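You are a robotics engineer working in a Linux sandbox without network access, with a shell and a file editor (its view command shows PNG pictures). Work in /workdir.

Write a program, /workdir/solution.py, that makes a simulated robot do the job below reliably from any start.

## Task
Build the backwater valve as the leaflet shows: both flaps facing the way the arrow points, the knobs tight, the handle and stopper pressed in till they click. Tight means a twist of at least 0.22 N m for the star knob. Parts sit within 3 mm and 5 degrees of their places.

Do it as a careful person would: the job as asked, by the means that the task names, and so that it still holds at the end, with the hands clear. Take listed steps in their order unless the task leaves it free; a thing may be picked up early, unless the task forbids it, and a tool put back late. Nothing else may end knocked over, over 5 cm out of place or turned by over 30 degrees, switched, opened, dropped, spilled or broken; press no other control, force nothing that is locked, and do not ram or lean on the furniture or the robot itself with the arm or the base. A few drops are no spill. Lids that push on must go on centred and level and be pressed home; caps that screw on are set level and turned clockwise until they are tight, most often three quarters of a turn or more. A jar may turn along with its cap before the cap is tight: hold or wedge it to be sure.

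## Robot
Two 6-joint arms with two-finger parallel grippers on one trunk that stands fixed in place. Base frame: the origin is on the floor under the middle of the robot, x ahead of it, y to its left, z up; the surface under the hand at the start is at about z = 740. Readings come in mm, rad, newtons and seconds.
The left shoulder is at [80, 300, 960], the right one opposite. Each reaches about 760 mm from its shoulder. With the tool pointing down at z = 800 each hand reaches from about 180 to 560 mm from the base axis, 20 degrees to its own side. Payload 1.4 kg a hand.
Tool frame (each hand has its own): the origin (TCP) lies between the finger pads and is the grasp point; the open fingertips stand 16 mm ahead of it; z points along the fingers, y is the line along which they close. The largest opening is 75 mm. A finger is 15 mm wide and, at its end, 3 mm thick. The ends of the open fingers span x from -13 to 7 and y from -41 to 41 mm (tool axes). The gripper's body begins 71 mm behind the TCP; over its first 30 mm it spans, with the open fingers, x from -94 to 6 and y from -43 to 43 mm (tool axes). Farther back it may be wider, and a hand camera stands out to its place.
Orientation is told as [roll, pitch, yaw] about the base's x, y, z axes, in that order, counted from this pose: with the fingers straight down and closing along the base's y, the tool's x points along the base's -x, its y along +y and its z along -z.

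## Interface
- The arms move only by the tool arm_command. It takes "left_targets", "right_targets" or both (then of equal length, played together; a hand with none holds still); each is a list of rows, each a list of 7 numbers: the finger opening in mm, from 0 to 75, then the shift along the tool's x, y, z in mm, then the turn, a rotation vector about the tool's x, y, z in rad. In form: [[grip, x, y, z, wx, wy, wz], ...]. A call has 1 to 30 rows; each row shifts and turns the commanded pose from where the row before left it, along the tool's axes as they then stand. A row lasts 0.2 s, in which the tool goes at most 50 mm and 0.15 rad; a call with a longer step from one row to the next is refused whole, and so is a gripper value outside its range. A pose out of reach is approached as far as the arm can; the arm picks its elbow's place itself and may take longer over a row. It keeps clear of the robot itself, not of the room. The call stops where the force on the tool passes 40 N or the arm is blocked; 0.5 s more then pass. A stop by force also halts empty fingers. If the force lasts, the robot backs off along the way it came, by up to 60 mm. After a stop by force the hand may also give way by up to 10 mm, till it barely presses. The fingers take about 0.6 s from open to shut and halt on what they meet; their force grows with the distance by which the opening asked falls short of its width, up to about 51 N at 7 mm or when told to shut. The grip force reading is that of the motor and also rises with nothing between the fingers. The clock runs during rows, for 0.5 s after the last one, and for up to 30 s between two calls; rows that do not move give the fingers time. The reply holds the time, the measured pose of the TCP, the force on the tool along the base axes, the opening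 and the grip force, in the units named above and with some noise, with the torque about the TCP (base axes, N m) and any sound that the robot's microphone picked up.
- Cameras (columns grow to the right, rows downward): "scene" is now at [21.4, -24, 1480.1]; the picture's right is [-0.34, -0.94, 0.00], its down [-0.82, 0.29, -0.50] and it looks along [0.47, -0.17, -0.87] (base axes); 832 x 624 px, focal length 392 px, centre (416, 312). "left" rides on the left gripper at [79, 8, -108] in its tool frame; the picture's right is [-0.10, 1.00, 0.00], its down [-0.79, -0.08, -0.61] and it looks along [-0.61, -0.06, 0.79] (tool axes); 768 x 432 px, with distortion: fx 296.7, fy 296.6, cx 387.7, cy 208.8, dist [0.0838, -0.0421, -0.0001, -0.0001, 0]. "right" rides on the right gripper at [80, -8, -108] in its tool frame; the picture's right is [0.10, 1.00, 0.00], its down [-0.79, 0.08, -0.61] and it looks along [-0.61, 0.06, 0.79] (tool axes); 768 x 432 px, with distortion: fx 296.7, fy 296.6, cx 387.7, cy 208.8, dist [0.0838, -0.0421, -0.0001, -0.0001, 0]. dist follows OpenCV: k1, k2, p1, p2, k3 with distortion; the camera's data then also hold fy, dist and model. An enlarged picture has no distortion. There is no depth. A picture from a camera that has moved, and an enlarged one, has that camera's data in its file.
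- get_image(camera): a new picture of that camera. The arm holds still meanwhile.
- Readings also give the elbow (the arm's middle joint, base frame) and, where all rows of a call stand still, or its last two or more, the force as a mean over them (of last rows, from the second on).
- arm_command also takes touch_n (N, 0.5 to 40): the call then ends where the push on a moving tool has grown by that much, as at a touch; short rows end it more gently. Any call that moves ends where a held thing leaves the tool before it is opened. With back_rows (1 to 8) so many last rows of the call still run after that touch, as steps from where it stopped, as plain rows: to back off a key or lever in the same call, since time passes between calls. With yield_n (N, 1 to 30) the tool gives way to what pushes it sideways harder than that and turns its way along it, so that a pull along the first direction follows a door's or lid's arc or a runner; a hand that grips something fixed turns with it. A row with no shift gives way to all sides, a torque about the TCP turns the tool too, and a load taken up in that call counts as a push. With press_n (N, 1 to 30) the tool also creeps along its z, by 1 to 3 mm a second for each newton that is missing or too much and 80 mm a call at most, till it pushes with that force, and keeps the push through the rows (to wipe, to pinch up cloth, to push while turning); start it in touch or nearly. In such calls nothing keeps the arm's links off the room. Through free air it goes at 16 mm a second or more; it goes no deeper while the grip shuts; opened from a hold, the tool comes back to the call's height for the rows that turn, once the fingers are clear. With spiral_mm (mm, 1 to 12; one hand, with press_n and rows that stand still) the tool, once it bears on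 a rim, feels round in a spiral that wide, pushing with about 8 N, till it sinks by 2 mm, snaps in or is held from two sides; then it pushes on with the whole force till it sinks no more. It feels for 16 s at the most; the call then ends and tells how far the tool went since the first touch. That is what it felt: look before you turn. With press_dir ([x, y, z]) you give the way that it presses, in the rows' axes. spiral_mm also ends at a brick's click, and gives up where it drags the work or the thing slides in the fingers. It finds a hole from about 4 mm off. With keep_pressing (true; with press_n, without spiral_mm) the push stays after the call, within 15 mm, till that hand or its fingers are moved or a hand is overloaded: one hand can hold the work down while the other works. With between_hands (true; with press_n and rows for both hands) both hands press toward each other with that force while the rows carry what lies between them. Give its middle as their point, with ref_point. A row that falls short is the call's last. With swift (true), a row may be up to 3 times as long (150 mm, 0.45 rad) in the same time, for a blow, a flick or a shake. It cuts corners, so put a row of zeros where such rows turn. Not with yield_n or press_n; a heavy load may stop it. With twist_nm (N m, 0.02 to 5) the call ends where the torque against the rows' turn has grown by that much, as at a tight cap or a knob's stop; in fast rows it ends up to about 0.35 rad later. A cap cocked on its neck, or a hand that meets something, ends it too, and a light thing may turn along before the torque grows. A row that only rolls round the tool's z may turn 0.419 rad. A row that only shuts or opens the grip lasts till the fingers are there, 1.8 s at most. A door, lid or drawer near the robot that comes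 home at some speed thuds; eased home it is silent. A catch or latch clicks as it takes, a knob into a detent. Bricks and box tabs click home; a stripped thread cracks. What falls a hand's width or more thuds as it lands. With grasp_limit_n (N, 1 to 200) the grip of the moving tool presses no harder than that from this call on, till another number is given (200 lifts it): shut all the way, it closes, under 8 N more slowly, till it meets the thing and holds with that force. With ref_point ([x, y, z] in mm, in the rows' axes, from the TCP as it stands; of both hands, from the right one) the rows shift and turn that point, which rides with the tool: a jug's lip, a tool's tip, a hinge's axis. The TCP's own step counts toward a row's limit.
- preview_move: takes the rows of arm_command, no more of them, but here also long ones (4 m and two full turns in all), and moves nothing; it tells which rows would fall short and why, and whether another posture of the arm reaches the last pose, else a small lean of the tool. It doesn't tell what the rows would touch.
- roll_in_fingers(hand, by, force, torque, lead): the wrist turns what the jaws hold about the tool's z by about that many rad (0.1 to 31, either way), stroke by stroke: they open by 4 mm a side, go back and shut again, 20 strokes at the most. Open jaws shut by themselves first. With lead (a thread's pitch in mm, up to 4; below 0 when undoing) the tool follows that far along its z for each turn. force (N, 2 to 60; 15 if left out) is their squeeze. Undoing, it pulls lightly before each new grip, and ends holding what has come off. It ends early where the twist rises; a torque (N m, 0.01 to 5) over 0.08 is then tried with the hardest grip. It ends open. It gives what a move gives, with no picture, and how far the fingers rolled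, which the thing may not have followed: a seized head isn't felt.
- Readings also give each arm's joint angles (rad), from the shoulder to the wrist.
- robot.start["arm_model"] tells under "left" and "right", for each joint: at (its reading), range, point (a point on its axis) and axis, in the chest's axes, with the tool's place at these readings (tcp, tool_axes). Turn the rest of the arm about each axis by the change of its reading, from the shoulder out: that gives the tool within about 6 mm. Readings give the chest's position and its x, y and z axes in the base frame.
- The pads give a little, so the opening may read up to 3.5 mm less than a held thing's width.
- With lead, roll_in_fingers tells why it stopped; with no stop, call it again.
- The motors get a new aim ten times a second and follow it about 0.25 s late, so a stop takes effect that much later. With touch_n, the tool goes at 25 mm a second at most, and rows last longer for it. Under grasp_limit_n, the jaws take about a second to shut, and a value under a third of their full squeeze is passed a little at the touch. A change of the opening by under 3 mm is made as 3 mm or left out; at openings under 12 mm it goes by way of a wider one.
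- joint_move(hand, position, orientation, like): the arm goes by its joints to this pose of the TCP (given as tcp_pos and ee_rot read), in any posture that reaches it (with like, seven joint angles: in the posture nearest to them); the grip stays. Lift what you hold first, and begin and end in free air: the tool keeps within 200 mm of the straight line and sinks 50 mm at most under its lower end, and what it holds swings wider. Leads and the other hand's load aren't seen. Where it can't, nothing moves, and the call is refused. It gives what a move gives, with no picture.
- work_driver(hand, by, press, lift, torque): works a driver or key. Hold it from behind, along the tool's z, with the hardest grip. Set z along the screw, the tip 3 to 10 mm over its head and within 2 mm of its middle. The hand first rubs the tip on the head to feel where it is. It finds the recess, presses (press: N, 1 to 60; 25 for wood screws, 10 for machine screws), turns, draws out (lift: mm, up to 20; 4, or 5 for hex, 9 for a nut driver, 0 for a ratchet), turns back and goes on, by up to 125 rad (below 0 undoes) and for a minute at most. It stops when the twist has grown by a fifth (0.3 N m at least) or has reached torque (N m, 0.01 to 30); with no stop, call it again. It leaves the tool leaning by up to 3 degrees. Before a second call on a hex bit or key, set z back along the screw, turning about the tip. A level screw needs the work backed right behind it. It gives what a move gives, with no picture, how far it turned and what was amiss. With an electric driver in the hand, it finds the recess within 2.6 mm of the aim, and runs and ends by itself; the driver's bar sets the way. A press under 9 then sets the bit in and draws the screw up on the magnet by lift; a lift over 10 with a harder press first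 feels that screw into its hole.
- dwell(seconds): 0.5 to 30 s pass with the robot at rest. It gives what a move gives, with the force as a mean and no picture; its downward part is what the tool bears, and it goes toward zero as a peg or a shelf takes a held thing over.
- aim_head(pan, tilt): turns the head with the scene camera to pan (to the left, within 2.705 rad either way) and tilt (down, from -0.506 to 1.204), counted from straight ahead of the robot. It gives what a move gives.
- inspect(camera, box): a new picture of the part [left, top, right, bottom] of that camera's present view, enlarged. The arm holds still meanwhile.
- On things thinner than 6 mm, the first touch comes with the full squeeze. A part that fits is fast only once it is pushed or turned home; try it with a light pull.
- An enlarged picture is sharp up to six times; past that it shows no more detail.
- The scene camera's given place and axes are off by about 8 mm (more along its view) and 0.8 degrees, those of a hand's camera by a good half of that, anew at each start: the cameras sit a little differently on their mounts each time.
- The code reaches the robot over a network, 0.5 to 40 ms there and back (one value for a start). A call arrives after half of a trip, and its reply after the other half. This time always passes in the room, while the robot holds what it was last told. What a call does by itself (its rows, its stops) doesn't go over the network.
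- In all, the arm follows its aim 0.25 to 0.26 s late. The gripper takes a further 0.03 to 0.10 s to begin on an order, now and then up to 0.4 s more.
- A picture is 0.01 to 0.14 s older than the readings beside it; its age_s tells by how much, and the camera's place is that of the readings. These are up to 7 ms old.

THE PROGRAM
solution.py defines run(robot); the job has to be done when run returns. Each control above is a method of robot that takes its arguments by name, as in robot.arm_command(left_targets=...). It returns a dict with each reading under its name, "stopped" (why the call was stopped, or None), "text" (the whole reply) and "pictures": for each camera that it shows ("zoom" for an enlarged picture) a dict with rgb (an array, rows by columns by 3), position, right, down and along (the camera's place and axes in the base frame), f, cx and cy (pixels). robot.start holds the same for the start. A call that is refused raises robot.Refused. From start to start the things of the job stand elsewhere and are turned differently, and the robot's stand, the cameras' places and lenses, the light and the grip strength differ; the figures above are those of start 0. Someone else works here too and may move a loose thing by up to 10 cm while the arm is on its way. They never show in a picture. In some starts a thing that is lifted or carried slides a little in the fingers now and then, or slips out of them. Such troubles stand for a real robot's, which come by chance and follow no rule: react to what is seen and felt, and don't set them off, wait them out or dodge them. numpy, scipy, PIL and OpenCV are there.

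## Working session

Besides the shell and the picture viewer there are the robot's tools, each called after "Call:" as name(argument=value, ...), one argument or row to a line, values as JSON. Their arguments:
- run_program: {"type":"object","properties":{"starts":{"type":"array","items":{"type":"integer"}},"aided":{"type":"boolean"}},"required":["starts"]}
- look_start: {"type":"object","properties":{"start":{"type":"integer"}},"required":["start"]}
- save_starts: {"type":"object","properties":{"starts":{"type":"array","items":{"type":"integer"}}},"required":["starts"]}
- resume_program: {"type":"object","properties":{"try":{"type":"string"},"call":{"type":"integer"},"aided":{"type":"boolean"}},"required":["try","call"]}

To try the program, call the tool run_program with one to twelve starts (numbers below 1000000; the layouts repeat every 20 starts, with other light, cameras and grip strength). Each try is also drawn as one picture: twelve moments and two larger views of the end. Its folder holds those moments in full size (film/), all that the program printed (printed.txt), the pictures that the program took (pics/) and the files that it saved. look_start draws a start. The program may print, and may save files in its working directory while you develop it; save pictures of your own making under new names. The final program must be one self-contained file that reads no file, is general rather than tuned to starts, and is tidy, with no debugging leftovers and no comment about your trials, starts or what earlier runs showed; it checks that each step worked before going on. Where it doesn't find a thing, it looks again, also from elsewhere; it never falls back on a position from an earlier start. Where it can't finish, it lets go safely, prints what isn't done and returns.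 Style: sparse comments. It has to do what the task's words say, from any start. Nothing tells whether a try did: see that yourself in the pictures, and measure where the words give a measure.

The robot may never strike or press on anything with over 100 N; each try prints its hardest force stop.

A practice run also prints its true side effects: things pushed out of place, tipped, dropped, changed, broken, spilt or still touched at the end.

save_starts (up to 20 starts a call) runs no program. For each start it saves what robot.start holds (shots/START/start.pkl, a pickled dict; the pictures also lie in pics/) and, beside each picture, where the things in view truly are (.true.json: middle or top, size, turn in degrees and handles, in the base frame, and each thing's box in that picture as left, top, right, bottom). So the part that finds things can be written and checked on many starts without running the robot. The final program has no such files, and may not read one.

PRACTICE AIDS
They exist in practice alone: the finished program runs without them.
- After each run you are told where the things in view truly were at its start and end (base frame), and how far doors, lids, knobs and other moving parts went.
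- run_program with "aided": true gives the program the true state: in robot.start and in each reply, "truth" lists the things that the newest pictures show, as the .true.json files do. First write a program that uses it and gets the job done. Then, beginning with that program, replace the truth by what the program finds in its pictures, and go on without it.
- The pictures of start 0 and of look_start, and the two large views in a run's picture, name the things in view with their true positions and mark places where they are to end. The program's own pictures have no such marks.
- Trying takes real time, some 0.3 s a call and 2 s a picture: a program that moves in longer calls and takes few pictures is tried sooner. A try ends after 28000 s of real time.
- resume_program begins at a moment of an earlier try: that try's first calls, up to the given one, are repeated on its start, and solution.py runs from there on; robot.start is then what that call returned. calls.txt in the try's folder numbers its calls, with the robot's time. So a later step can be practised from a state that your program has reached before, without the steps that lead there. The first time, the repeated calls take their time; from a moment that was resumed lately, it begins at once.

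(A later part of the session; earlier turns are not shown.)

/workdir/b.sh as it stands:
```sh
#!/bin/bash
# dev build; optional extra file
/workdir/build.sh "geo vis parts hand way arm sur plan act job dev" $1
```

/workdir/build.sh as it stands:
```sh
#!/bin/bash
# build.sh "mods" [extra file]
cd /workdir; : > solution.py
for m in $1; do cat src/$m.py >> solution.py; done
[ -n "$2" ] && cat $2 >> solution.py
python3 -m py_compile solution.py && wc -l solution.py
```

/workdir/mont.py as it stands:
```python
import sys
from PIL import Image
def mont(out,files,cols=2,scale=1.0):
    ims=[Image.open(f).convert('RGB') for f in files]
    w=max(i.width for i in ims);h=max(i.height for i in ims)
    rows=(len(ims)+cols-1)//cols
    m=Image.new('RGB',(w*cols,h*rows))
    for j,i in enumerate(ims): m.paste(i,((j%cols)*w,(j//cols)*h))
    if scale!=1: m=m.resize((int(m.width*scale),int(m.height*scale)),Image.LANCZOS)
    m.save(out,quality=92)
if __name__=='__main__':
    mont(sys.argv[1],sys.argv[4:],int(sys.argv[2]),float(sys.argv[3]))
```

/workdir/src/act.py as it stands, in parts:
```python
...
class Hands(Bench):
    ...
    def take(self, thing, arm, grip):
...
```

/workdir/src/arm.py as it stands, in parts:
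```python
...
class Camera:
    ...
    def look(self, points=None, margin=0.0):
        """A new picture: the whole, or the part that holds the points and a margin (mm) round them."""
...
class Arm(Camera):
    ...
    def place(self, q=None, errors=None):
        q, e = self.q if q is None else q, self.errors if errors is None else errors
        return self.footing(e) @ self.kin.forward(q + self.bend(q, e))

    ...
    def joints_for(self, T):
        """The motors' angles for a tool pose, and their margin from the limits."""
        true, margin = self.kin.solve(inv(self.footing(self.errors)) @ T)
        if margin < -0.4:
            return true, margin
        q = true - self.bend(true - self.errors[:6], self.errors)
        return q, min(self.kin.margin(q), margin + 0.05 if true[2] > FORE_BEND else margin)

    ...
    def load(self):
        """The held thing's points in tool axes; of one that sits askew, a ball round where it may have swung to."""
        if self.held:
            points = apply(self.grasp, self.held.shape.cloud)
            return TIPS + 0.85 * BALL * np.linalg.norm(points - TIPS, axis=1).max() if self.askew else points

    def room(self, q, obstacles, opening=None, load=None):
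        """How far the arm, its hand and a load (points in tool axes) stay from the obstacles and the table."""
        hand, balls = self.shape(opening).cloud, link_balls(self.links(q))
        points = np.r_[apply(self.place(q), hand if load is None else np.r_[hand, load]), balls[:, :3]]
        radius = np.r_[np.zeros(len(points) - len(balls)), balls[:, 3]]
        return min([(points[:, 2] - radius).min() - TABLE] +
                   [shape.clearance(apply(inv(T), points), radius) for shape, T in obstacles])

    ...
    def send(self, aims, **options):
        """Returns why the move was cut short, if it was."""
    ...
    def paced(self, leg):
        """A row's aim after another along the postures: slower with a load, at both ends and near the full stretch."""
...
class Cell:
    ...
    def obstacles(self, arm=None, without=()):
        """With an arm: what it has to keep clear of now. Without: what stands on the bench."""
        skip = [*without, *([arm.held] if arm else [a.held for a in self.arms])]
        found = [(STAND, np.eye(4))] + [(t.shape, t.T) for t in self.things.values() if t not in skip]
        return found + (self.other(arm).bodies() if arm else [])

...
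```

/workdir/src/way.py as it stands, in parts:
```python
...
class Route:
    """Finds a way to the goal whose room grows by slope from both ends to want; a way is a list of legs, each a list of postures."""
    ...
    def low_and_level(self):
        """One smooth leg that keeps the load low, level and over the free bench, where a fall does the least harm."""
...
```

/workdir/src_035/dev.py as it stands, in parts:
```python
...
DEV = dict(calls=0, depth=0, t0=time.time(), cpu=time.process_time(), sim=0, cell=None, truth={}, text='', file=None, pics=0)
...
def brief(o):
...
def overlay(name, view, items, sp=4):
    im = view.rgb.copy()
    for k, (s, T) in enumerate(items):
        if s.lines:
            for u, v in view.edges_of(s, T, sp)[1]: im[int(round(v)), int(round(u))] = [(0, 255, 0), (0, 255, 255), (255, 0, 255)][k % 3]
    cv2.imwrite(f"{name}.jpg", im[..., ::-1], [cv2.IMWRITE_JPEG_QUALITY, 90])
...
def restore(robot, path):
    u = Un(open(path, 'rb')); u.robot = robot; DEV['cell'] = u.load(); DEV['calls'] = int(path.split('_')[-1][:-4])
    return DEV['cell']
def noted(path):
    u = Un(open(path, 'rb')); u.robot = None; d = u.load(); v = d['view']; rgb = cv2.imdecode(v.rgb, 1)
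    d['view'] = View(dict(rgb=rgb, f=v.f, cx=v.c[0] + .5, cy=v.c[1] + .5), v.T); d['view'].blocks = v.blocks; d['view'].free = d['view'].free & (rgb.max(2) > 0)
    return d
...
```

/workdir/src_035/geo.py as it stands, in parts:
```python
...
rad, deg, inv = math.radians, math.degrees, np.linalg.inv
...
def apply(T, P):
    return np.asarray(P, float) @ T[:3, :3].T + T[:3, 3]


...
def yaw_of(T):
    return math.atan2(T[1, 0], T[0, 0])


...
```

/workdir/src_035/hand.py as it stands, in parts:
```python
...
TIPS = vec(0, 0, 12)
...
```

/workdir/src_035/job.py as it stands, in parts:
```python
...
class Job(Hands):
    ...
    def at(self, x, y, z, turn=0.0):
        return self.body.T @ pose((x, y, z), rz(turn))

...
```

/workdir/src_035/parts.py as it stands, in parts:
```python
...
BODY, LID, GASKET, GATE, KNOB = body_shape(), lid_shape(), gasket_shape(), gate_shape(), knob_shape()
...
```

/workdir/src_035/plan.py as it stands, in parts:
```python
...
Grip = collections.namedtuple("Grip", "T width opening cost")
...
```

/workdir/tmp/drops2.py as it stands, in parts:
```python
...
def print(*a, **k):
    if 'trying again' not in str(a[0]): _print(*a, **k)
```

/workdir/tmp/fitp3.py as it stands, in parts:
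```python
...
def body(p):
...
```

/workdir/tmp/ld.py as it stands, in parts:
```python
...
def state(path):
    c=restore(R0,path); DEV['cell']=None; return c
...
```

```bash
cd /workdir && cat src/plan.py src/way.py
```

```text
# ---------------------------------------------------------------- grips and how to chain them

Grip = collections.namedtuple("Grip", "T width opening cost")
Kind = collections.namedtuple("Kind", "grips lift middle spare spin", defaults=(10, 0))
EXTRA_LEG = 2.0
MAKESHIFT, ANYHOW = 1.5, 4.0  # the costs of grips that are only good for picking up what has fallen
ROOM, SCANT_ROOM = 2.0, -1.2  # the shapes are drawn generously, so a thing in a tight spot is still tried for
MEETING_ROOM = ((230, -260, 810), (600, 260, 1150))


def pinch(tip, R, width, cost=0.0, spare=14.0):
    """The grip that has the fingertips at this point of a thing."""
    return Grip(pose(vec(*tip) - 14 * R[:, 2], R), width, min(OPEN, width + spare), cost)


def tip_drop(lean):
    return 2 * math.cos(lean) + 6.5 * abs(math.sin(lean))


def angles(first, last, step):
    return np.radians(np.arange(first, last + 0.1, step))


def gate_grips():
    for yaw, lean in itertools.product((0, math.pi), angles(-90, 90, 7.5)):
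        for depth, cost in ((7, 0.0), (1, 0.5))[:1 + (abs(lean) > 1)]:
            tip = rz(yaw) @ vec(depth * math.sin(lean), 0, 118.5 + tip_drop(lean))
            yield pinch(tip, tool_axes(yaw, lean), 44, cost)
    for yaw, lean, depth in itertools.product((0, math.pi), angles(97.5, 142.5, 7.5), (4, 1, -2)):
        yield pinch(rz(yaw) @ vec(depth, 0, 127.5), tool_axes(yaw, lean), 44, 1.4 - depth / 5)
    for yaw, lean in itertools.product((-math.pi / 2, math.pi / 2), angles(-60, 75, 15)):
        yield pinch(rz(yaw) @ vec(10 * math.sin(lean), 0, 111.5 + tip_drop(lean)), tool_axes(yaw, lean), 14)
    for y, z, off, flip in itertools.product((-41, 41), (22, 97), angles(-45, 45, 7.5), (0, math.pi)):
        inward = math.atan2(-math.copysign(1, y), math.copysign(1, z - 60))
        yield pinch((0, y, z), tool_axes(math.pi / 2, inward + off) @ rz(flip), 6, 0.4, 20)


def gasket_grips():
    for lean, flip, side in itertools.product(angles(0, 82.5, 7.5), (0, math.pi), (-1, 1)):
        z, flat, edge_on = tip_drop(lean) - 5.5, lean > 0.8, 0.85 < lean < 1
        for y in (-40, -20, 0, 20, 40):
            yield pinch((96 * side, y, z), tool_axes(math.pi / 2 + flip, lean), 28, (y / 50) ** 2 + flat + edge_on, 12)
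        for x in () if flat else (-30, 0, 30):
            yield pinch((x, 77 * side, z), tool_axes(flip, lean), 26, (x / 50) ** 2, 12)
        for along in (-30, 0, 30) if lean < 0.7 else ():
            yield pinch((96 * side, along, z + 7), tool_axes(math.pi / 2 + flip, lean), 28, 3 + lean, 12)
            yield pinch((along, 77 * side, z + 7), tool_axes(flip, lean), 26, 3 + lean, 12)


def lid_grips():
    for lean, flip, y in itertools.product(angles(-15, 52.5, 7.5), (0, math.pi), (-20, 0)):
        tip = vec(BAR, 0, 12 + tip_drop(lean)) + rz(flip) @ vec(0, y + 14 * math.sin(lean), 0)
        yield pinch(tip, tool_axes(math.pi / 2 + flip, lean), 14, abs(y) / 30, 20)
    for lean, yaw in itertools.product(angles(0, 45, 15), angles(0, 345, 15)):
        swivel = 6 * math.cos(yaw) ** 4
        yield pinch((TEST, 0, 10.5 + tip_drop(lean)), tool_axes(yaw, lean), 36, 3.0 + swivel)
        yield pinch((LOCK, 0, 10.5 + tip_drop(lean)), tool_axes(yaw, lean), 23, 3.5 + swivel)
    for side, slant, flip in itertools.product(angles(0, 270, 90), angles(-30, 30, 15), (0, math.pi)):
        yield pinch(rz(side) @ vec(-74, 0, 4) * (1.27, 1, 1), tool_axes(side + slant, math.pi / 2) @ rz(math.pi / 2 + flip), 8, 5.0, 20)


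def grips_through_hole():
    """For the lid on its back: one finger in the TEST hole, the other round the edge."""
    for lean, flip in itertools.product(angles(0, 45, 7.5), (0, math.pi)):
        yield pinch((-93, 0, 9 - tip_drop(lean)), rx(math.pi) @ tool_axes(math.pi / 2 + flip, lean), 38, 5.0, 8)


def grips_from_below(depth, width):
    """For a round part that has landed on its head."""
    for lean, yaw in itertools.product(angles(0, 45, 15), angles(0, 330, 30)):
        yield pinch((0, 0, depth - tip_drop(lean)), rx(math.pi) @ tool_axes(yaw, lean), width, MAKESHIFT)


def knob_grips():
    for lean, yaw in itertools.product(angles(-15, 52.5, 7.5), angles(0, 354, 6)):
        across = LOBE_AT * np.sin(np.arange(5) * FIFTH - yaw)
        tip = rz(yaw) @ vec(4 * math.sin(lean) - 4 * math.cos(lean), (across.max() + across.min()) / 2, 6 + tip_drop(lean))
        askew = abs(wrap(yaw - math.pi / 2, FIFTH / 2)) > 0.05
        yield pinch(tip, tool_axes(yaw, lean), np.ptp(across) + 2 * LOBE, 0.3 * askew + 0.2 * abs(lean))
    for lean, yaw in itertools.product(angles(-120, 120, 15), angles(0, 342, 18)):
        across, R = LOBE_AT * np.sin(np.arange(5) * FIFTH - yaw), tool_axes(yaw, lean)
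        if not -0.3 < lean < 0.9:
            yield pinch(rz(yaw) @ vec(0, (across.max() + across.min()) / 2, 18.7) + 6 * R[:, 2], R, np.ptp(across) + 2 * LOBE, MAKESHIFT)
    yield from grips_from_below(9.0, 18)


def handle_grips():
    for lean, flip in itertools.product(angles(-180, 172.5, 7.5), (0, math.pi)):
        R = tool_axes(math.pi / 2 + flip, lean)
        for depth in (7, 3, 0):
            yield pinch(vec(0, 0, 48.5) + R @ vec(1, 0, depth), R, 56, (7 - depth) / 8, 12)
        for z in (15, 9):
            yield pinch(vec(0, 0, z) + R @ vec(1, 0, 5), R, 11, 2.5 - z / 10)
        R = rx(math.pi / 2) @ tool_axes(flip, lean)
        for x in (-21, 21):
            yield pinch(vec(x, 0, 48.5) + R @ vec(1, 0, 4), R, 16.5, 1.2)


def stopper_grips():
    for lean, yaw in itertools.product(angles(-15, 52.5, 7.5), angles(0, 345, 15)):
        yield pinch((0, 0, 18 + tip_drop(lean)), tool_axes(yaw, lean), 26, spare=18)
    for lean, yaw in itertools.product(angles(-105, 105, 15), angles(0, 345, 15)):
        if not -0.3 < lean < 0.9:
            yield pinch(13 * UP + 7 * tool_axes(yaw, lean)[:, 2], tool_axes(yaw, lean), 35, MAKESHIFT)
    for lean, flip in itertools.product(angles(0, 345, 15), (0, math.pi)):
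        R = rx(math.pi / 2) @ tool_axes(flip, lean)
        yield pinch(16 * UP + 5 * R[:, 2], R, 32, MAKESHIFT)
    yield from grips_from_below(8.0, 24)


def fits_round(shape, grip):
    openings = (grip.opening, grip.width + 7)[:1 + (shape is HANDLE)]
    return all(shape.clearance(apply(grip.T, hand_shape("left", round(opening)).cloud)) > 1.2 + 2 * k for k, opening in enumerate(openings))


def grips_anyhow(thing):
    """Pinches across a small part as it happens to lie; it may turn as the fingers close."""
    points = apply(thing.T, thing.shape.cloud)
    for yaw, lean in itertools.product(angles(0, 345, 15), angles(0, 52.5, 7.5)) if thing.shape in (KNOB, HANDLE, STOPPER) else ():
        R, middle = tool_axes(yaw, lean), points.mean(0)
        across = (points - middle) @ R[:, 1]
        grip = pinch(middle + 5 * R[:, 2] + R[:, 1] * (across.max() + across.min()) / 2, R, np.ptp(across), ANYHOW, 8)
        grip = grip._replace(T=inv(thing.T) @ grip.T)
        if fits_round(thing.shape, grip):
            yield grip


@functools.lru_cache(None)
def kind_of(shape):
    """How a shape is handled: its grips, the lift that frees it, its middle, the spare opening, and how it may spin in a grip."""
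    kind = {GATE: Kind(gate_grips, 50, 62 * UP), GASKET: Kind(gasket_grips, 25, 0 * UP), LID: Kind(lid_grips, 25, 5 * UP),
            KNOB: Kind(knob_grips, 30, 15 * UP, 17, 0.12), HANDLE: Kind(handle_grips, 35, 40 * UP), STOPPER: Kind(stopper_grips, 35, 16 * UP)}[shape]
    return kind._replace(grips=[grip for grip in kind.grips() if fits_round(shape, grip)] + [*grips_through_hole()] * (shape is LID))


def backed(T, by=BACK_OFF, up=1.0):
    """Tool poses drawn back along the fingers, and up."""
    way = up * UP - T[..., :3, 2]
    return shifted(T, way * by / np.linalg.norm(way, axis=-1, keepdims=True))


def lift_off(arm, thing, T, way, obstacles):
    """The shift that lifts a gripped thing, and the room for it: straight up, or else the way the hand came."""
    for shift in kind_of(thing.shape).lift * np.array([UP, way])[:1 + (way[2] > 0.6 and thing.shape is not GATE)]:
        room = min(arm.room_at(shifted(T, share * shift), obstacles, 50) for share in (0.5, 1))
        if room > 2:
            break
    return shift, room


def strain(margin):
    return np.where(margin > 0.035, 1.5 * np.clip(1 - margin / 0.35, 0, 1) ** 3, np.inf)


class NoWay(Trouble):
    """No chain of holds does it."""


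class Planner:
    """Finds the holds that take a thing to a goal: one, or more by way of the bench or from hand to hand.

    A hold is a number that stands for an arm and a grip. A goal is a cost and the poses that the thing passes through."""

    def __init__(self, cell, thing, goals, more_grips=()):
        self.cell, self.thing, self.goals, self.kind = cell, thing, goals, kind_of(thing.shape)
        self.holder = next((arm for arm in cell.arms if arm.held is thing), None)
        self.grips = [*self.kind.grips, *more_grips]
        if self.holder:
            self.grips.append(self.holder.hold._replace(T=inv(self.holder.grasp)))
        self.G = np.array([g.T for g in self.grips])
        self.slack = 0.045 * (np.arange(len(self.G)) == len(self.G) - 1) * bool(self.holder)  # a hold that is had already is not given up lightly
        self.obstacles = cell.obstacles(without=[thing])
        self.cost = np.tile([g.cost for g in self.grips], 2)
        unfit = np.where((self.cost == MAKESHIFT) & (thing.shape in (KNOB, STOPPER)), np.inf, 0)
        self.put = np.array([cost + unfit + self.strains(np.array(poses)).max(0) for cost, poses in goals])
        self.places = [thing.T]
        self.rest = self.resting(self.places)
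        for arm, grip in thing.missed:
            alike = np.abs(self.G[:, :3, :3] - grip.T[:3, :3]).max((1, 2)) < 0.2
            self.rest[0] += 3 * np.outer([other is arm for other in cell.arms], alike).ravel()
        self.swap, self.checked = None, {}

    def hold(self, h):
        return self.cell.arms[h // len(self.grips)], self.grips[h % len(self.grips)]

    def strains(self, poses, change=lambda T: T, slack=0.0):
        parts = (change(some[:, None] @ self.G) for some in batches(poses, 100))
        return np.block([[strain(arm.margins(T) + slack + self.slack) for arm in self.cell.arms] for T in parts])

    def resting(self, places):
        poses = np.array(places)
        corners = np.concatenate(hand_shape("left", OPEN).corners)
        lowest = np.array([(poses[:, 2] @ G @ np.c_[corners, np.ones(len(corners))].T).min(1) for G in self.G]).T
        cost = np.maximum.reduce([self.strains(poses), np.minimum(self.strains(poses, backed, 0.02) / 2, 1.0),
                                  self.strains(poses, lambda T: shifted(T, self.kind.lift * UP), 0.03) / 2])
        return np.where(np.tile(lowest, 2) > TABLE + 0.2, cost, np.inf)

    def add_bench(self):
        self.places += self.cell.free_places(self.thing)
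        self.rest = np.r_[self.rest[:1], self.resting(self.places)[1:]]

    def add_air(self):
        rng, n, field = np.random.default_rng(1), len(self.grips), Field(self.obstacles)
        middles = rng.uniform(*MEETING_ROOM, (60000, 3))
        middles = middles[(field(middles) > 70) & (rng.exponential(1.5, len(middles)) > self.cell.hazard(middles) - 1)][:6000]
        self.air = np.array([pose(p - R @ self.kind.middle, R) for p, R in zip(middles, Rotation.random(len(middles), rng).as_matrix())])
        twist = self.air[:, 2, :3] @ np.cross(self.G[:, :3, 1], self.kind.middle - self.G[:, :3, 3]).T / 60
        self.aloft = np.maximum(self.strains(self.air), self.strains(self.air, lambda T: backed(T, 60, 0))) + np.tile(twist ** 2, 2)
        hand, (k, h) = np.r_[spread_out(hand_shape("left", 40).cloud, 14), [WRIST_IN_TOOL - 100 * UP]], np.nonzero(self.aloft < 20)
        room = np.concatenate([field(carried(self.air[k[some]] @ self.G[h[some] % n], hand)).min(1) for some in batches(np.arange(len(k)), 5000)])
        self.aloft[k, h] += np.where(room > 38, self.cell.hazard(middles)[k] / 5, np.inf)
        self.aloft[field(carried(self.air, spread_out(self.thing.shape.cloud, 12))).min(1) < 38] = np.inf
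        like = np.exp(-8 * self.aloft)
        pairs = -np.log(like[:, :n].T @ like[:, n:] + 1e-300) / 8
        self.swap = np.full((2 * n, 2 * n), np.inf)
        self.swap[:n, n:] = np.where(pairs < 20, np.maximum(pairs, 0), np.inf)
        self.swap[n:, :n] = self.swap[:n, n:].T

    # ---- checks, made only for the steps that a chain would use

    def room_to_take(self, h, P, least):
        arm, grip = self.hold(h)
        T = P @ grip.T
        room = arm.room_at(T, self.obstacles, grip.opening)
        if room > least:
            way, out = arm.way_out(T, self.obstacles + [(self.thing.shape, P)], grip.opening)
            room = min(room, out, lift_off(arm, self.thing, T, way, self.obstacles)[1])
        return room

    def room_to_put(self, h, k):
        arm, grip = self.hold(h)
        tools = [P @ grip.T for P in self.goals[k][1]]
        return min(arm.room_at(T, self.obstacles, grip.width + self.kind.spare - 2) for T in tools + [backed(tools[-1], 40)])

    def room_between(self, a, b):
        (giver, g), (taker, t) = self.hold(a), self.hold(b)
        pairs = [(g.T, g.width, backed(t.T, d, 0), t.opening) for d in (0, 30)]
        pairs += [(backed(g.T, d, 0), g.width + 8, t.T, t.width) for d in (0, 30)]
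        room = 60.0
        for A, wide_a, B, wide_b in pairs:
            if room > 4:
                room = min(room, giver.shape(wide_a).clearance(apply(inv(A) @ B, taker.shape(wide_b).cloud), within=15))
        return min(room, *(self.thing.shape.clearance(apply(backed(x.T, d, 0), taker.shape(x.opening).cloud)) + 3
                           for x in (g, t) for d in (15, 35))) if room > 4 else room

    def meeting(self, a, b):
        (giver, g), (taker, t) = self.hold(a), self.hold(b)
        cost = self.aloft[:, a] + self.aloft[:, b]
        for k in np.argsort(cost)[:12]:
            P = self.air[k]
            load = apply(inv(g.T), self.thing.shape.cloud)
            if np.isfinite(cost[k]) and giver.room_at(P @ g.T, self.obstacles, g.opening, load) > 30:
                links = giver.bodies(giver.joints_for(P @ g.T)[0])[1:]
                if min(taker.room_at(backed(P @ t.T, d, 0), self.obstacles + links, t.opening) for d in (0, 60)) > 20:
                    return P

    def passes(self, step):
        """Checks a step; one that fails is struck out, and one with little room costs more."""
        if step not in self.checked:
            what, h, k = step
            table, at = {"place": (self.rest, (k, h)), "put": (self.put, (k, h)), "pass": (self.swap, (h, k))}[what]
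            least, had = SCANT_ROOM if (what, k) == ("place", 0) else ROOM, self.slack[h % len(self.grips)] > 0
            room = (self.room_to_take(h, self.places[k], least) if what == "place" else
                    self.room_to_put(h, k) + 1.2 * had if what == "put" else self.room_between(h, k) - 2)
            self.checked[step] = self.meeting(h, k) if what == "pass" and room > least else room
            extra = np.inf if room <= least or self.checked[step] is None else np.interp(room, (SCANT_ROOM, 1, ROOM, 5), (16, 4, 0.3, 0))
            table[at] += extra
            return extra == 0
        return True

    # ---- search

    def first_hold(self):
        """The cost, the arm and the grip of the best hold on the thing where it is."""
        while True:
            h = int(np.argmin(self.rest[0] + self.cost))
            if np.isinf(self.rest[0, h]) or self.passes(("place", h, 0)):
                return self.rest[0, h] + self.cost[h], *self.hold(h)

    def chain(self):
        direct = self.put.min(0)
        value, by_bench, by_air = self.cost + direct, np.full(len(direct), np.inf), np.full(len(direct), np.inf)
        for _ in range(3 if len(self.places) > 1 or self.swap is not None else 0):
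            if len(self.places) > 1:
                onward = (self.rest[1:] + value).min(1)
                by_bench = (self.rest[1:] + onward[:, None]).min(0) + EXTRA_LEG
            if self.swap is not None:
                by_air = (self.swap + value).min(1) + 1.5 * EXTRA_LEG
            value = self.cost + np.minimum.reduce([direct, by_bench, by_air])
        if self.holder:
            h = (self.cell.arms.index(self.holder) + 1) * len(self.grips) - 1
            total, steps = value[h], []
        else:
            h = int(np.argmin(self.rest[0] + value))
            total, steps = self.rest[0, h] + value[h], [("place", h, 0)]
        while np.isfinite(total) and len(steps) < 12:
            way = np.argmin([direct[h], by_bench[h], by_air[h]])
            if way == 0:
                return total, steps + [("put", h, int(np.argmin(self.put[:, h])))]
            if way == 1:
                k = 1 + int(np.argmin(self.rest[1:, h] + onward))
                after = int(np.argmin(self.rest[k] + value))
                steps += [("place", h, k), ("place", after, k)]
            else:
                after = int(np.argmin(self.swap[h] + value))
                steps.append(("pass", h, after))
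            h = after
        return np.inf, None

    def best(self):
        for _ in range(2500):
            total, steps = self.chain()
            if steps is None or all([self.passes(step) for step in steps]):
                return total, steps
        return np.inf, None

    def solve(self, direct=False):
        """Steps: ("take", arm, grip), ("lay", pose), ("pass", pose, arm, grip) and at last ("put", goal's poses)."""
        total, steps = self.best()
        for widen, bound in ((self.add_bench, 1.5 * EXTRA_LEG), (self.add_air, 4 * EXTRA_LEG)):
            if total > bound and not direct:
                widen()
                total, steps = self.best()
        if steps is None:
            raise NoWay(f"no way found to bring the {self.thing.name} to its place")
        self.total, holding, plan = total, bool(self.holder), []
        for step in steps:
            what, h, k = step
            if what == "place":
                plan.append(("lay", self.places[k]) if holding else ("take", *self.hold(h)))
                holding = not holding
            else:
                plan.append(("put", self.goals[k][1]) if what == "put" else ("pass", self.checked[step], *self.hold(k)))
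        return plan


# ---------------------------------------------------------------- ways through the room

LEVERS = vec(600, 600, 450, 300, 230, 170)  # mm of way per rad of each joint
CARRY_ROOM = 29.0
EASY = vec(0.1, 0.1, 0.45, 0.12, 0.35, 0.12)  # how far a detour stays from the joints' ends


def length(a, b):
    return np.linalg.norm((b - a) * LEVERS, axis=-1)


def spread_out(points, count):
    """So many of the points, as far from each other as can be."""
    chosen, far = [], np.linalg.norm(points - points.mean(0), axis=1)
    for _ in range(count):
        chosen.append(points[far.argmax()])
        far = np.minimum(far, np.linalg.norm(points - chosen[-1], axis=1))
    return np.array(chosen)


def carried(T, points):
    """Points in the axes of each of many poses."""
    return points @ np.swapaxes(T[..., :3, :3], -1, -2) + T[..., None, :3, 3]


class Field:
    """Rough distances from the bench and what stands on it, for many points at once."""

    CORNER, CELL, LAST = vec(-250, -950, TABLE), 10.0, np.array([129, 189, 49])

    def __init__(self, obstacles):
        empty = np.ones(self.LAST + 1, bool)
        empty[..., 0] = False
        for shape, T in obstacles:
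            empty[self.cells(apply(T, shape.cloud))] = False
        self.distances = self.CELL * ndimage.distance_transform_edt(empty)

    def cells(self, P):
        return tuple(np.moveaxis(np.clip((P - self.CORNER) / self.CELL + 0.5, 0, self.LAST).astype(int), -1, 0))

    def __call__(self, P):
        return self.distances[self.cells(P)]


class Route:
    """Finds a way to the goal whose room grows by slope from both ends to want; a way is a list of legs, each a list of postures."""

    def __init__(self, arm, goal, want, slope):
        self.arm, self.start, self.goal, self.want, self.slope = arm, arm.q, goal, want, slope
        self.obstacles, self.rng, self.load = arm.cell.obstacles(arm), arm.cell.rng, arm.load()
        self.ends = [(q, self.room(q) - 1.5) for q in (self.start, goal)]
        self.low = np.minimum.reduce([arm.kin.low + EASY, self.start, goal])
        self.high = np.maximum.reduce([arm.kin.high - EASY, self.start, goal])
        self.low[2] = FORE_BEND + EASY[2]

    def room(self, q):
        return self.arm.room(q, self.obstacles, None, self.load)

    def advance(self, a, b):
        """How far, as a share, the way from a to b is free."""
        done, good, total = 0.0, 0.0, length(a, b) + 1e-6
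        while good < 1:
            q = a + (b - a) * min(1.0, done / total)
            spare = self.room(q) - min(self.want, *(room + self.slope * length(q, end) for end, room in self.ends))
            if spare < 0:
                break
            good, done = min(1.0, done / total), done + spare + 10
        return good

    def shortened(self, path):
        for _ in range(25):
            if len(path) > 2:
                i, j = sorted(self.rng.choice(len(path) - 1, 2, replace=False))
                a, b = (path[k] + (path[k + 1] - path[k]) * self.rng.choice([s, self.rng.random()]) for k, s in ((i, 0), (j, 1)))
                new = path[:i + 1] + [a, b] + path[j + 1:]
                new = [q for q, after in zip(new, new[1:]) if length(q, after) > 1e-6] + [self.goal]
                if sum(map(length, new, new[1:])) + 60 * len(new) < sum(map(length, path, path[1:])) + 60 * len(path) and self.advance(a, b) == 1:
                    path = new
        return list(zip(path, path[1:]))

    def around(self):
        """Straight if that is free, else by two trees that grow towards each other."""
        if self.advance(self.start, self.goal) == 1:
            return [(self.start, self.goal)]
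        trees = ([[self.start]], [[self.goal]])
        for k in range(800):
            tree, other = trees[k % 2], trees[1 - k % 2]
            branch = tree[int(self.rng.random() ** 0.7 * len(tree))]
            step = (self.rng.normal(size=6) + vec(0, -0.6, 0, 0, 0, 0)) * self.rng.uniform(0.08, 0.4)
            step = np.clip(branch[-1] + step, self.low, self.high) - branch[-1]
            share = self.advance(branch[-1], branch[-1] + step)
            if share > 0.3:
                tree.append(branch + [branch[-1] + step * share])
                meet = min(other, key=lambda b: length(b[-1], tree[-1][-1]))
                if self.advance(tree[-1][-1], meet[-1]) == 1:
                    path = tree[-1] + meet[::-1]
                    return self.shortened(path[::-1] if k % 2 else path)

    def eased(self, q):
        """The posture, or one a little higher if that has more room."""
        higher = (self.arm.joints_for(shifted(self.arm.place(q), by * UP)) for by in (8, 16, 24, 32))
        return max([q] + [above for above, margin in higher if margin > 0.01], key=lambda q: min(self.room(q), CARRY_ROOM - 10))

    def low_and_level(self):
        """One smooth leg that keeps the load low, level and over the free bench, where a fall does the least harm."""
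        arm, field, s = self.arm, Field(self.obstacles), np.linspace(0, 1, 32)
        first, last = self.eased(self.start), self.eased(self.goal)
        line, waves = first + np.outer(s, last - first), np.sin(math.pi * np.outer(s, range(1, 5))) / range(1, 5)
        points = np.r_[[self.load.mean(0)], spread_out(self.load, 30), spread_out(arm.shape().cloud, 44)]

        def cost(q, slope):
            wrist, T = arm.kin.forwards(q + arm.errors[:6])
            P, steps = carried(arm.footing(arm.errors) @ T, points), length(q[:, :-1], q[:, 1:])
            room, up = np.minimum(field(P).min(-1), field(wrist) - 45), T[..., 2, :3]
            need = np.minimum(*(room[:, [k]] + slope * length(q, q[:, [k]]) for k in (0, -1)))
            tilt = np.minimum(*(np.linalg.norm(up - up[:, [k]], axis=-1) for k in (0, -1)))
            rate = 0.3 + arm.cell.hazard(P[:, :, 0]) + 4 * tilt ** 2
            return ((rate[:, 1:] + rate[:, :-1]) / 2 * steps + steps ** 2 / 60).sum(1) + \
                (np.maximum(np.minimum(need, CARRY_ROOM) - room, 0) ** 2).sum(1)

        def postures(x):
            return np.clip(line + waves @ (x.reshape(-1, 4, 6) / LEVERS), np.minimum(self.low, line), np.maximum(self.high, line))

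        for size, slope in ((90.0, 0.25), (140.0, 0.45), (200.0, 0.7)):
            middle, spread = np.zeros(24), size ** 2 * np.eye(24)
            for _ in range(45):
                steps = self.rng.normal(size=(130, 24)) @ np.linalg.cholesky(spread).T
                best = steps[np.argsort(cost(postures(middle + steps), slope))[:16]]
                middle, spread = middle + best.mean(0), 0.8 * spread + 0.2 * best.T @ best / len(best)
            leg = postures(middle)[0]
            if all(self.advance(a, b) == 1 for a, b in zip(leg, leg[1:])):
                return [[self.start, *leg, self.goal]]
```

```bash
cd /workdir && R=runs/039_start81; python3 mont.py tmp/m.png 2 0.8 $R/o0252_regard_LID.jpg $R/o0256_regard_LID.jpg $R/o0257_check_swing_LID.jpg $R/o0260_check_swing_LID.jpg; sed -n 245,275p $R/calls.txt | cut -c1-150
```

```text
245 455.7 s get_image
246 457.6 s arm_command
247 458.5 s arm_command
248 459.4 s arm_command
249 460.6 s arm_command
250 461.9 s arm_command
251 462.8 s arm_command
252 462.9 s get_image
253 470.8 s arm_command
254 472.0 s arm_command
255 481.1 s arm_command
256 481.1 s get_image
257 481.4 s get_image
258 488.7 s arm_command
259 488.7 s get_image
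260 489.1 s get_image
261 491.9 s arm_command
262 493.3 s arm_command
263 494.6 s arm_command
264 495.9 s arm_command
265 497.3 s arm_command
266 506.3 s arm_command
267 508.2 s arm_command
268 511.1 s arm_command
269 512.3 s arm_command
270 513.8 s arm_command
271 517.6 s arm_command
272 517.6 s inspect
273 524.5 s arm_command
274 525.9 s arm_command
275 525.9 s inspect
```

View /workdir/tmp/m.png

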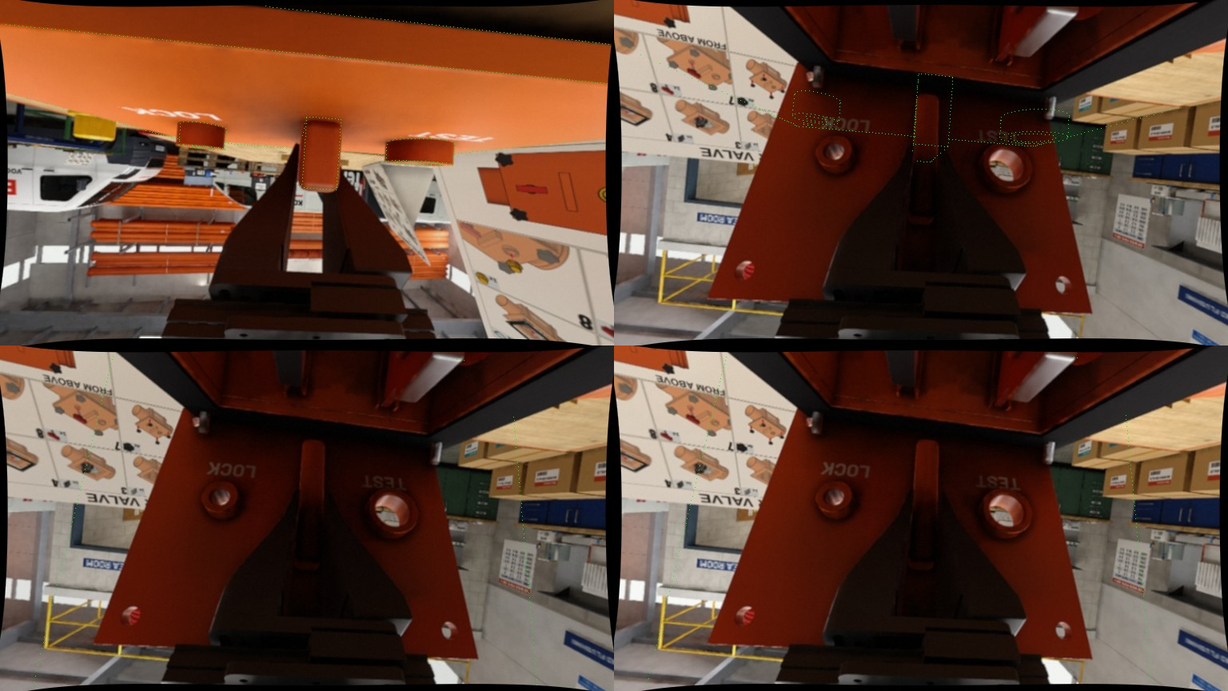

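```bash
cd /workdir && cat tmp/e40.py; sed -n 120,178p src/dev.py; cat tmp/ld.py; ls runs/039_start81 | grep -v -E "^[on]0" | head -30; grep -h "route top" runs/039_start81/log.txt | head -20
```

```text
def run(robot):
    job = restore(robot, '/workdir/runs/036_start84/state_264.pkl'); DEV['calls'] = 298
    a, lid = job.arms[0], job.things['lid']
    d = noted('/workdir/runs/036_start84/n0287_regard_LID.pkl'); lid.T = d['fit'].T
    tool = d['view'].T @ inv(a.mount)
    for arm in job.arms: arm.take(robot.start); arm.aim = arm.read; arm.local = np.eye(4)
    a.grip = 0.0; a.held = lid; a.grasp = a.taken = inv(tool) @ lid.T
    a.hold = Grip(inv(a.grasp), 23.5, 37, 5.0); lid.home = lid.T; lid.T = a.place() @ a.grasp
    del job.things['block']
    job.before = job.head.look()
    job.recover()
    try:
        job.persist(job.fit_cover, 'lid', LID_LEVEL, LID_LEVEL, (0,))
        print('lid on')
    except Trouble as why: print('Stopped', why); job.give_up()
    """Truth against the believed middle, corrected by the survey's offset (aided runs only)."""
    key = {'steel gate': 'steel flap', 'black gate': 'black flap', 'lid': 'valve lid', 'gasket': 'lid gasket', 'stopper': 'stopper', 'handle': 'handle'}.get(thing.name, 'star knob')
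    ts = [t for t in DEV['truth'] if key in t['name']]
    if not ts: return ''
    t = min(ts, key=lambda t: math.dist(t['centre'], thing.middle()))
    return f"true {t['centre']} y{t['yaw']} t{t.get('tilt')}"
traced(globals().get('Job'), 'gauge', lambda c, r, arm, lead, w: f"{brief(arm.held.T)} lead {apply(local(arm.held.T), lead).round(1).tolist()} {true_at(c, arm.held)}")
traced(globals().get('Job'), 'clasp', lambda c, r, arm, *a: status(arm), True)
if 'Job' in globals():
    _solve = Planner.solve
    def solve(self, **kw):
        t = time.process_time()
        try: plan = _solve(self, **kw)
        except Trouble:
            log('NO PLAN', self.thing.name, brief(self.thing.T), 'pick', np.isfinite(self.rest[0]).sum(), 'put', np.isfinite(self.put.min(0)).sum()); raise
        log(f'PLAN {self.thing.name} {self.total:.1f} cpu {time.process_time() - t:.1f}:', ' '.join(brief(s) if s[0] != 'put' else 'put ' + brief(s[1][2 % len(s[1])]) for s in plan)); return plan
    Planner.solve = solve
    _persist = Job.persist
    def persist(self, step, *a, **kw):
        if a: log('=== STEP', a[0])
        r = _persist(self, step, *a, **kw)
        if a:
            self.done.append(a[0]); checkpoint(a[0] + ' done'); self.done.pop()
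        return r
    Job.persist = persist
    _low = Route.low_and_level
    def low_and_level(self):
        legs = _low(self)
        if not legs: log('ROUTE fallback')
        else:
            P = np.array([apply(self.arm.place(q), self.load.mean(0)) for q in legs[0]]); h = self.arm.cell.hazard(P)
            log(f'route top {P[:, 2].max():.0f} ends {P[0, 2]:.0f} {P[-1, 2]:.0f} hazard {h.mean():.1f} max {h.max():.1f}')
        return legs
    Route.low_and_level = low_and_level
    _send = Arm.send
    def send(self, aims, **kw):
        r = _send(self, aims, **kw)
        if 'twist_nm' in kw or sys._getframe(1).f_code.co_name in ('press', 'work_in', 'drag'): log('send', {k: v for k, v in kw.items() if k != 'press_dir'}, status(self))
        return r
    Arm.send = send
    _run = run
    def run(robot):
        try: _run(robot)
        except Exception: log(traceback.format_exc()); print(traceback.format_exc()[-600:]); checkpoint('crash')
        print('calls', DEV['calls'], 'pics', DEV['pics'], 'real', round(time.time() - DEV['t0']), 'rss', resource.getrusage(resource.RUSAGE_SELF).ru_maxrss // 1024)
    def resume(robot, path, skip=()):
        global Job
        job = restore(robot, path); [setattr(t, 'missed', []) for t in job.things.values()]; [setattr(a, 'askew', False) for a in job.arms]; job.done += list(skip)
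        try:
            for name, step, *arguments in job.steps():
                if name not in job.done:
                    job.before = job.head.look(); job.persist(step, name, *arguments); job.done.append(name)
            print('built')
        except Trouble as why: print('Stopped', why); job.give_up()
        except Exception: log(traceback.format_exc()); print(traceback.format_exc()[-600:]); checkpoint('crash')
def pack(view):
    v = copy.copy(view); v.tone = v.free = None; v.maps = {}; v.rgb = cv2.imencode('.png', view.rgb)[1]; return v
def unpack(v):
    rgb = cv2.imdecode(v.rgb, 1); w = View(dict(rgb=rgb, f=v.f, cx=v.c[0] + .5, cy=v.c[1] + .5), v.T); w.blocks = v.blocks; w.free = w.free & (rgb.max(2) > 0); return w
import os,sys;os.environ['MODS']='geo vis parts hand way arm sur plan act job'
exec(open('/workdir/dv.py').read());exec(open('/workdir/src/dev.py').read())
DEV['file']=open('/dev/null','w')
class R0: start=None; Refused=Exception
def state(path):
    c=restore(R0,path); DEV['cell']=None; return c
note=lambda *a,**k:None
calls.txt
film
film.png
log.txt
pics
printed.txt
solution.py
state_128.pkl
state_188.pkl
state_236.pkl
state_58.pkl
  71   137s       route top 959 ends 859 959 hazard 1.2 max 3.2
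  90   185s     route top 990 ends 943 972 hazard 3.0 max 7.4
 142   274s       route top 908 ends 854 908 hazard 1.3 max 3.6
 159   320s     route top 994 ends 894 972 hazard 2.9 max 7.3
 202   394s     route top 938 ends 779 932 hazard 1.7 max 6.3
 252   463s     route top 941 ends 773 936 hazard 1.4 max 4.9
 265   497s         route top 1037 ends 1013 896 hazard 2.9 max 8.1
```

```bash
cd /workdir && cat > tmp/q1.py <<'EOF'
exec(open('/workdir/tmp/ld.py').read())
job=state('/workdir/runs/039_start81/state_236.pkl')
a=job.arms[1]; lid=job.things['lid']
d=noted('/workdir/runs/039_start81/n0252_regard_LID.pkl')
tool=d['view'].T@inv(a.mount); lid.T=d['fit'].T
a.q=a.joints_for(tool)[0]; a.opening=15.9; a.held=lid; a.grasp=inv(tool)@lid.T; a.hold=Grip(inv(a.grasp),16.4,34,0)
goal=a.joints_for(job.at(0,0,42)@inv(a.grasp))[0]
print('goal q',goal)
for k in range(3):
    legs=Route(a,goal,25/3,0.05).low_and_level()
    for q in legs[0][::2]:
        T=inv(job.body.T)@a.place(q)@a.grasp
        print(T[:3,3].round(0), round(deg(yaw_of(T))), T[:3,2].round(2), 'room %.0f'%a.room(q,job.obstacles(a),None,a.load()), q.round(2))
    print()
    if k==0: break
print(inv(a.grasp)[:3,3], apply(inv(a.grasp),TIPS))
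EOF
python3 tmp/q1.py
```

```text
goal q [0.49 0.58 1.38 0.38 0.39 0.25]
[ 389.   28. -120.] -88 [-0.02 -0.02  1.  ] room 26 [-0.11  1.4   0.43  1.13  0.93  1.24]
[ 392.   19. -116.] -89 [-0.01 -0.    1.  ] room 24 [-0.12  1.36  0.48  1.15  0.93  1.26]
[ 396.    2. -107.] -90 [0.   0.03 1.  ] room 18 [-0.13  1.3   0.57  1.18  0.92  1.29]
[ 396.  -11. -100.] -91 [0.01 0.05 1.  ] room 23 [-0.14  1.24  0.66  1.18  0.92  1.29]
[393. -19. -94.] -90 [0.01 0.08 1.  ] room 29 [-0.13  1.18  0.76  1.15  0.92  1.26]
[387. -24. -92.] -87 [0.  0.1 1. ] room 31 [-0.12  1.13  0.85  1.09  0.92  1.22]
[380. -29. -93.] -85 [-0.    0.11  0.99] room 31 [-0.11  1.08  0.95  1.03  0.92  1.19]
[375. -35. -94.] -84 [0.   0.12 0.99] room 29 [-0.1   1.03  1.04  0.97  0.91  1.16]
[369. -40. -91.] -83 [0.02 0.11 0.99] room 32 [-0.1   0.98  1.12  0.93  0.89  1.15]
[362. -43. -80.] -81 [0.03 0.1  0.99] room 33 [-0.09  0.92  1.19  0.89  0.87  1.12]
[349. -39. -58.] -77 [0.04 0.09 1.  ] room 24 [-0.07  0.84  1.24  0.86  0.84  1.06]
[326. -30. -29.] -71 [0.03 0.07 1.  ] room 38 [-0.03  0.75  1.28  0.81  0.81  0.96]
[290. -16.   3.] -61 [0.02 0.05 1.  ] room 25 [0.04 0.67 1.31 0.74 0.77 0.82]
[239.  -1.  29.] -48 [0.   0.04 1.  ] room 25 [0.13 0.6  1.34 0.65 0.71 0.66]
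[170.  10.  44.] -33 [-0.01  0.02  1.  ] room 23 [0.24 0.57 1.36 0.56 0.63 0.5 ]
[89. 12. 47.] -17 [-0.01  0.01  1.  ] room 28 [0.36 0.57 1.37 0.47 0.52 0.37]
[ 0. -0. 42.] 0 [ 0. -0.  1.] room 24 [0.49 0.58 1.38 0.38 0.39 0.25]

[-2.93 -2.64 26.44] [-2.98  6.81 19.05]
```

```bash
cd /workdir && cat > tmp/e41.py <<'EOF'
def run(robot):
    job = restore(robot, '/workdir/runs/039_start81/state_236.pkl'); DEV['calls'] = 252
    a, lid = job.arms[1], job.things['lid']
    d = noted('/workdir/runs/039_start81/n0252_regard_LID.pkl'); lid.T = d['fit'].T
    tool = d['view'].T @ inv(a.mount)
    for arm in job.arms: arm.take(robot.start); arm.aim = arm.read; arm.local = np.eye(4)
    a.grip = 0.0; a.held = lid; a.grasp = a.taken = inv(tool) @ lid.T
    a.hold = Grip(inv(a.grasp), 16.4, 34, 0.0); lid.home = lid.T; lid.T = a.place() @ a.grasp
    goal = a.joints_for(job.at(0, 0, 42) @ inv(a.grasp))[0]
    legs = Route(a, goal, 25 / 3, 0.05).low_and_level()
    aims = [aim for leg in legs for aim in a.paced(np.array(leg))]
    print(len(aims))
    for k in range(0, len(aims), 5):
        a.send(aims[k:k + 5])
        v = job.head.look(apply(job.at(150, 0, -30), (0, 0, 0)), 330)
        overlay(f'h{k:02d}', v, [(LID, lid.T)])
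        print(k, brief(lid.T), a.force, a.opening)
EOF
./b.sh tmp/e41.py
```

```text
3107 solution.py
```

Call:
resume_program(
  try="039_start81",
  call=252,
)

```text
start 81: the program ran to its end; ended at 475 s after 14 calls; force stops 0; side effects: bw lid is still touched; picture: runs/040_start81/film.png
truly, at the start (base frame, mm): steel flap gate middle [682.0, 186.0, 815.0], turned 166.0 degrees; black flap gate middle [749.0, 169.0, 815.0], turned 166.0 degrees; lid gasket middle [492.0, 208.0, 757.0], turned -87.0 degrees; backwater valve lid middle [588.0, -475.0, 758.0], turned -177.0 degrees; star knob middle [379.0, -66.0, 753.0], turned -54.0 degrees; star knob middle [345.0, -141.0, 753.0], turned 150.0 degrees; star knob middle [410.0, -425.0, 753.0], turned -139.0 degrees; star knob middle [440.0, -189.0, 753.0], turned 155.0 degrees; locking handle middle [450.0, -280.0, 769.0], turned -72.0 degrees; test stopper middle [406.0, -558.0, 756.0], turned 105.0 degrees; gasket rest middle [492.0, 208.0, 748.0], turned -87.0 degrees; lever block middle [415.0, -340.0, 757.0], turned -90.0 degrees; gate rack middle [720.0, 176.0, 762.0], turned -14.0 degrees
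truly, at the end (base frame, mm): steel flap gate middle [570.0, -48.0, 823.0], turned -90.0 degrees; black flap gate middle [570.0, -118.0, 823.0], turned -90.0 degrees; lid gasket middle [570.0, -90.0, 891.0], turned -90.0 degrees; backwater valve lid middle [565.0, -104.0, 936.0], turned -92.0 degrees; star knob middle [379.0, -66.0, 753.0], turned -54.0 degrees; star knob middle [345.0, -141.0, 753.0], turned 150.0 degrees; star knob middle [440.0, -189.0, 753.0], turned 155.0 degrees; locking handle middle [450.0, -280.0, 769.0], turned -72.0 degrees; lever block middle [415.0, -340.0, 757.0], turned -90.0 degrees; gate rack middle [713.0, 178.0, 762.0], turned -15.0 degrees; gasket rest middle [492.0, 208.0, 748.0], turned -88.0 degrees
33
0 <400.3,1.7,-102.5 y-91 t1> [ 0.1  1.  -4.3] 15.9
5 <369.3,-38.5,-85.6 y-81 t6> [-1.1 -0.7 -4.1] 15.9
10 <292.5,-14.8,-10.4 y-62 t3> [-2.8 -0.3 -4.2] 15.9
15 <201.3,3.0,29.7 y-42 t3> [-1.5 -0.3 -4.5] 15.9
20 <105.8,6.3,36.5 y-22 t3> [-1.1 -0.3 -4.5] 15.9
25 <20.6,-2.6,30.2 y-4 t3> [ 1.   0.4 -3.5] 15.9
30 <11.4,-4.8,30.2 y-2 t4> [-0.9 -3.4 -2.2] 15.9
```

```bash
cd /workdir && R=runs/040_start81; python3 mont.py tmp/m.png 3 0.62 $R/h05.jpg $R/h10.jpg $R/h15.jpg $R/h20.jpg $R/h25.jpg $R/h30.jpg
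```

```text
(no output)
```

View /workdir/tmp/m.png

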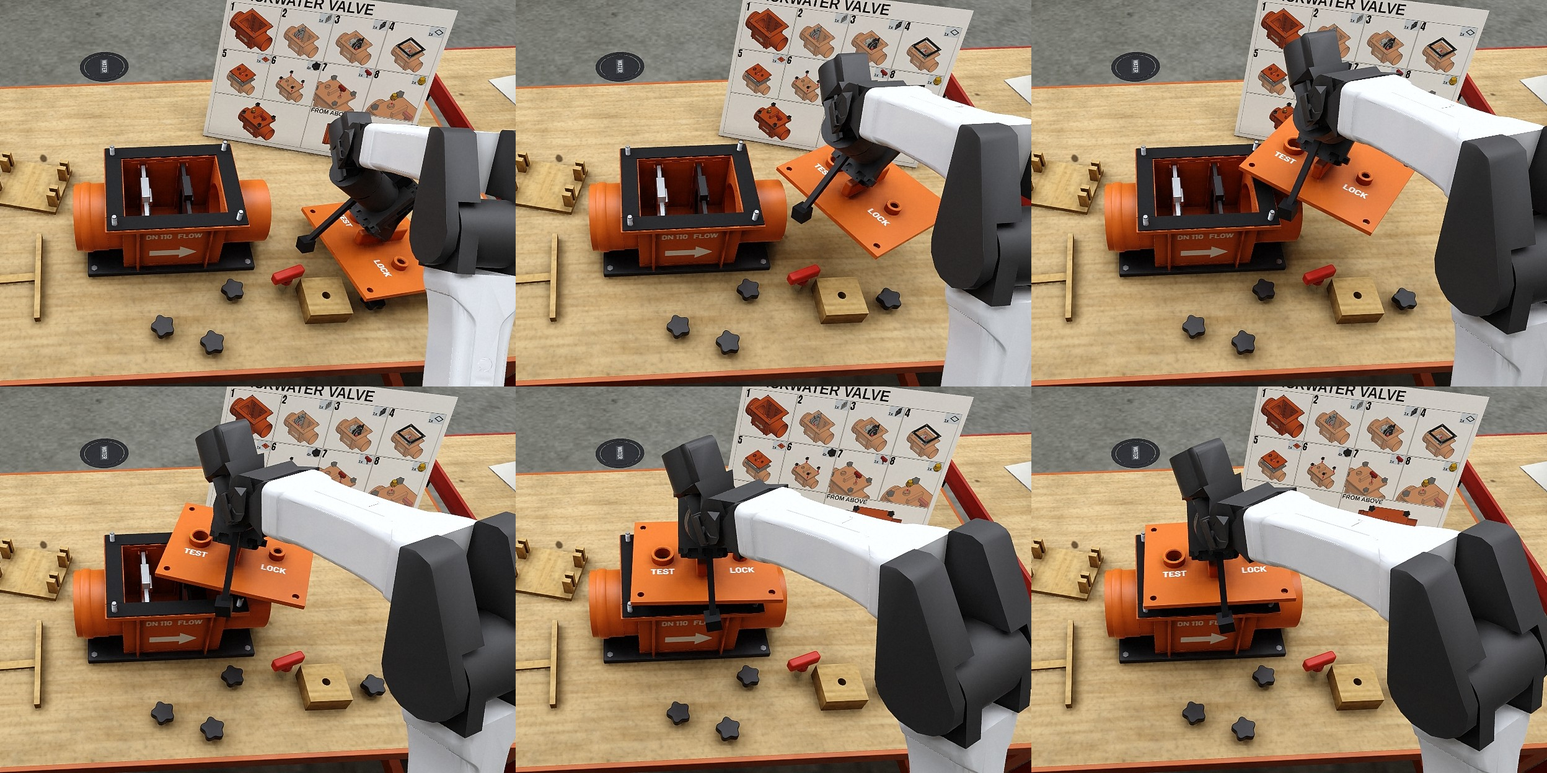

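```bash
cd /workdir && cat > tmp/e42.py <<'EOF'
def run(robot):
    job = restore(robot, '/workdir/runs/039_start81/state_236.pkl'); DEV['calls'] = 253
    for arm in job.arms: arm.take(robot.start); arm.aim = arm.read; arm.local = np.eye(4)
    a = job.arms[1]
    print(robot.start['text'][:900]); print(brief(a.place()))
    v = job.head.look(apply(job.at(100, 0, -30), (0, 0, 0)), 300); overlay('h', v, [])
    overlay('r', a.look(), [])
EOF
./b.sh tmp/e42.py
```

```text
3097 solution.py
```

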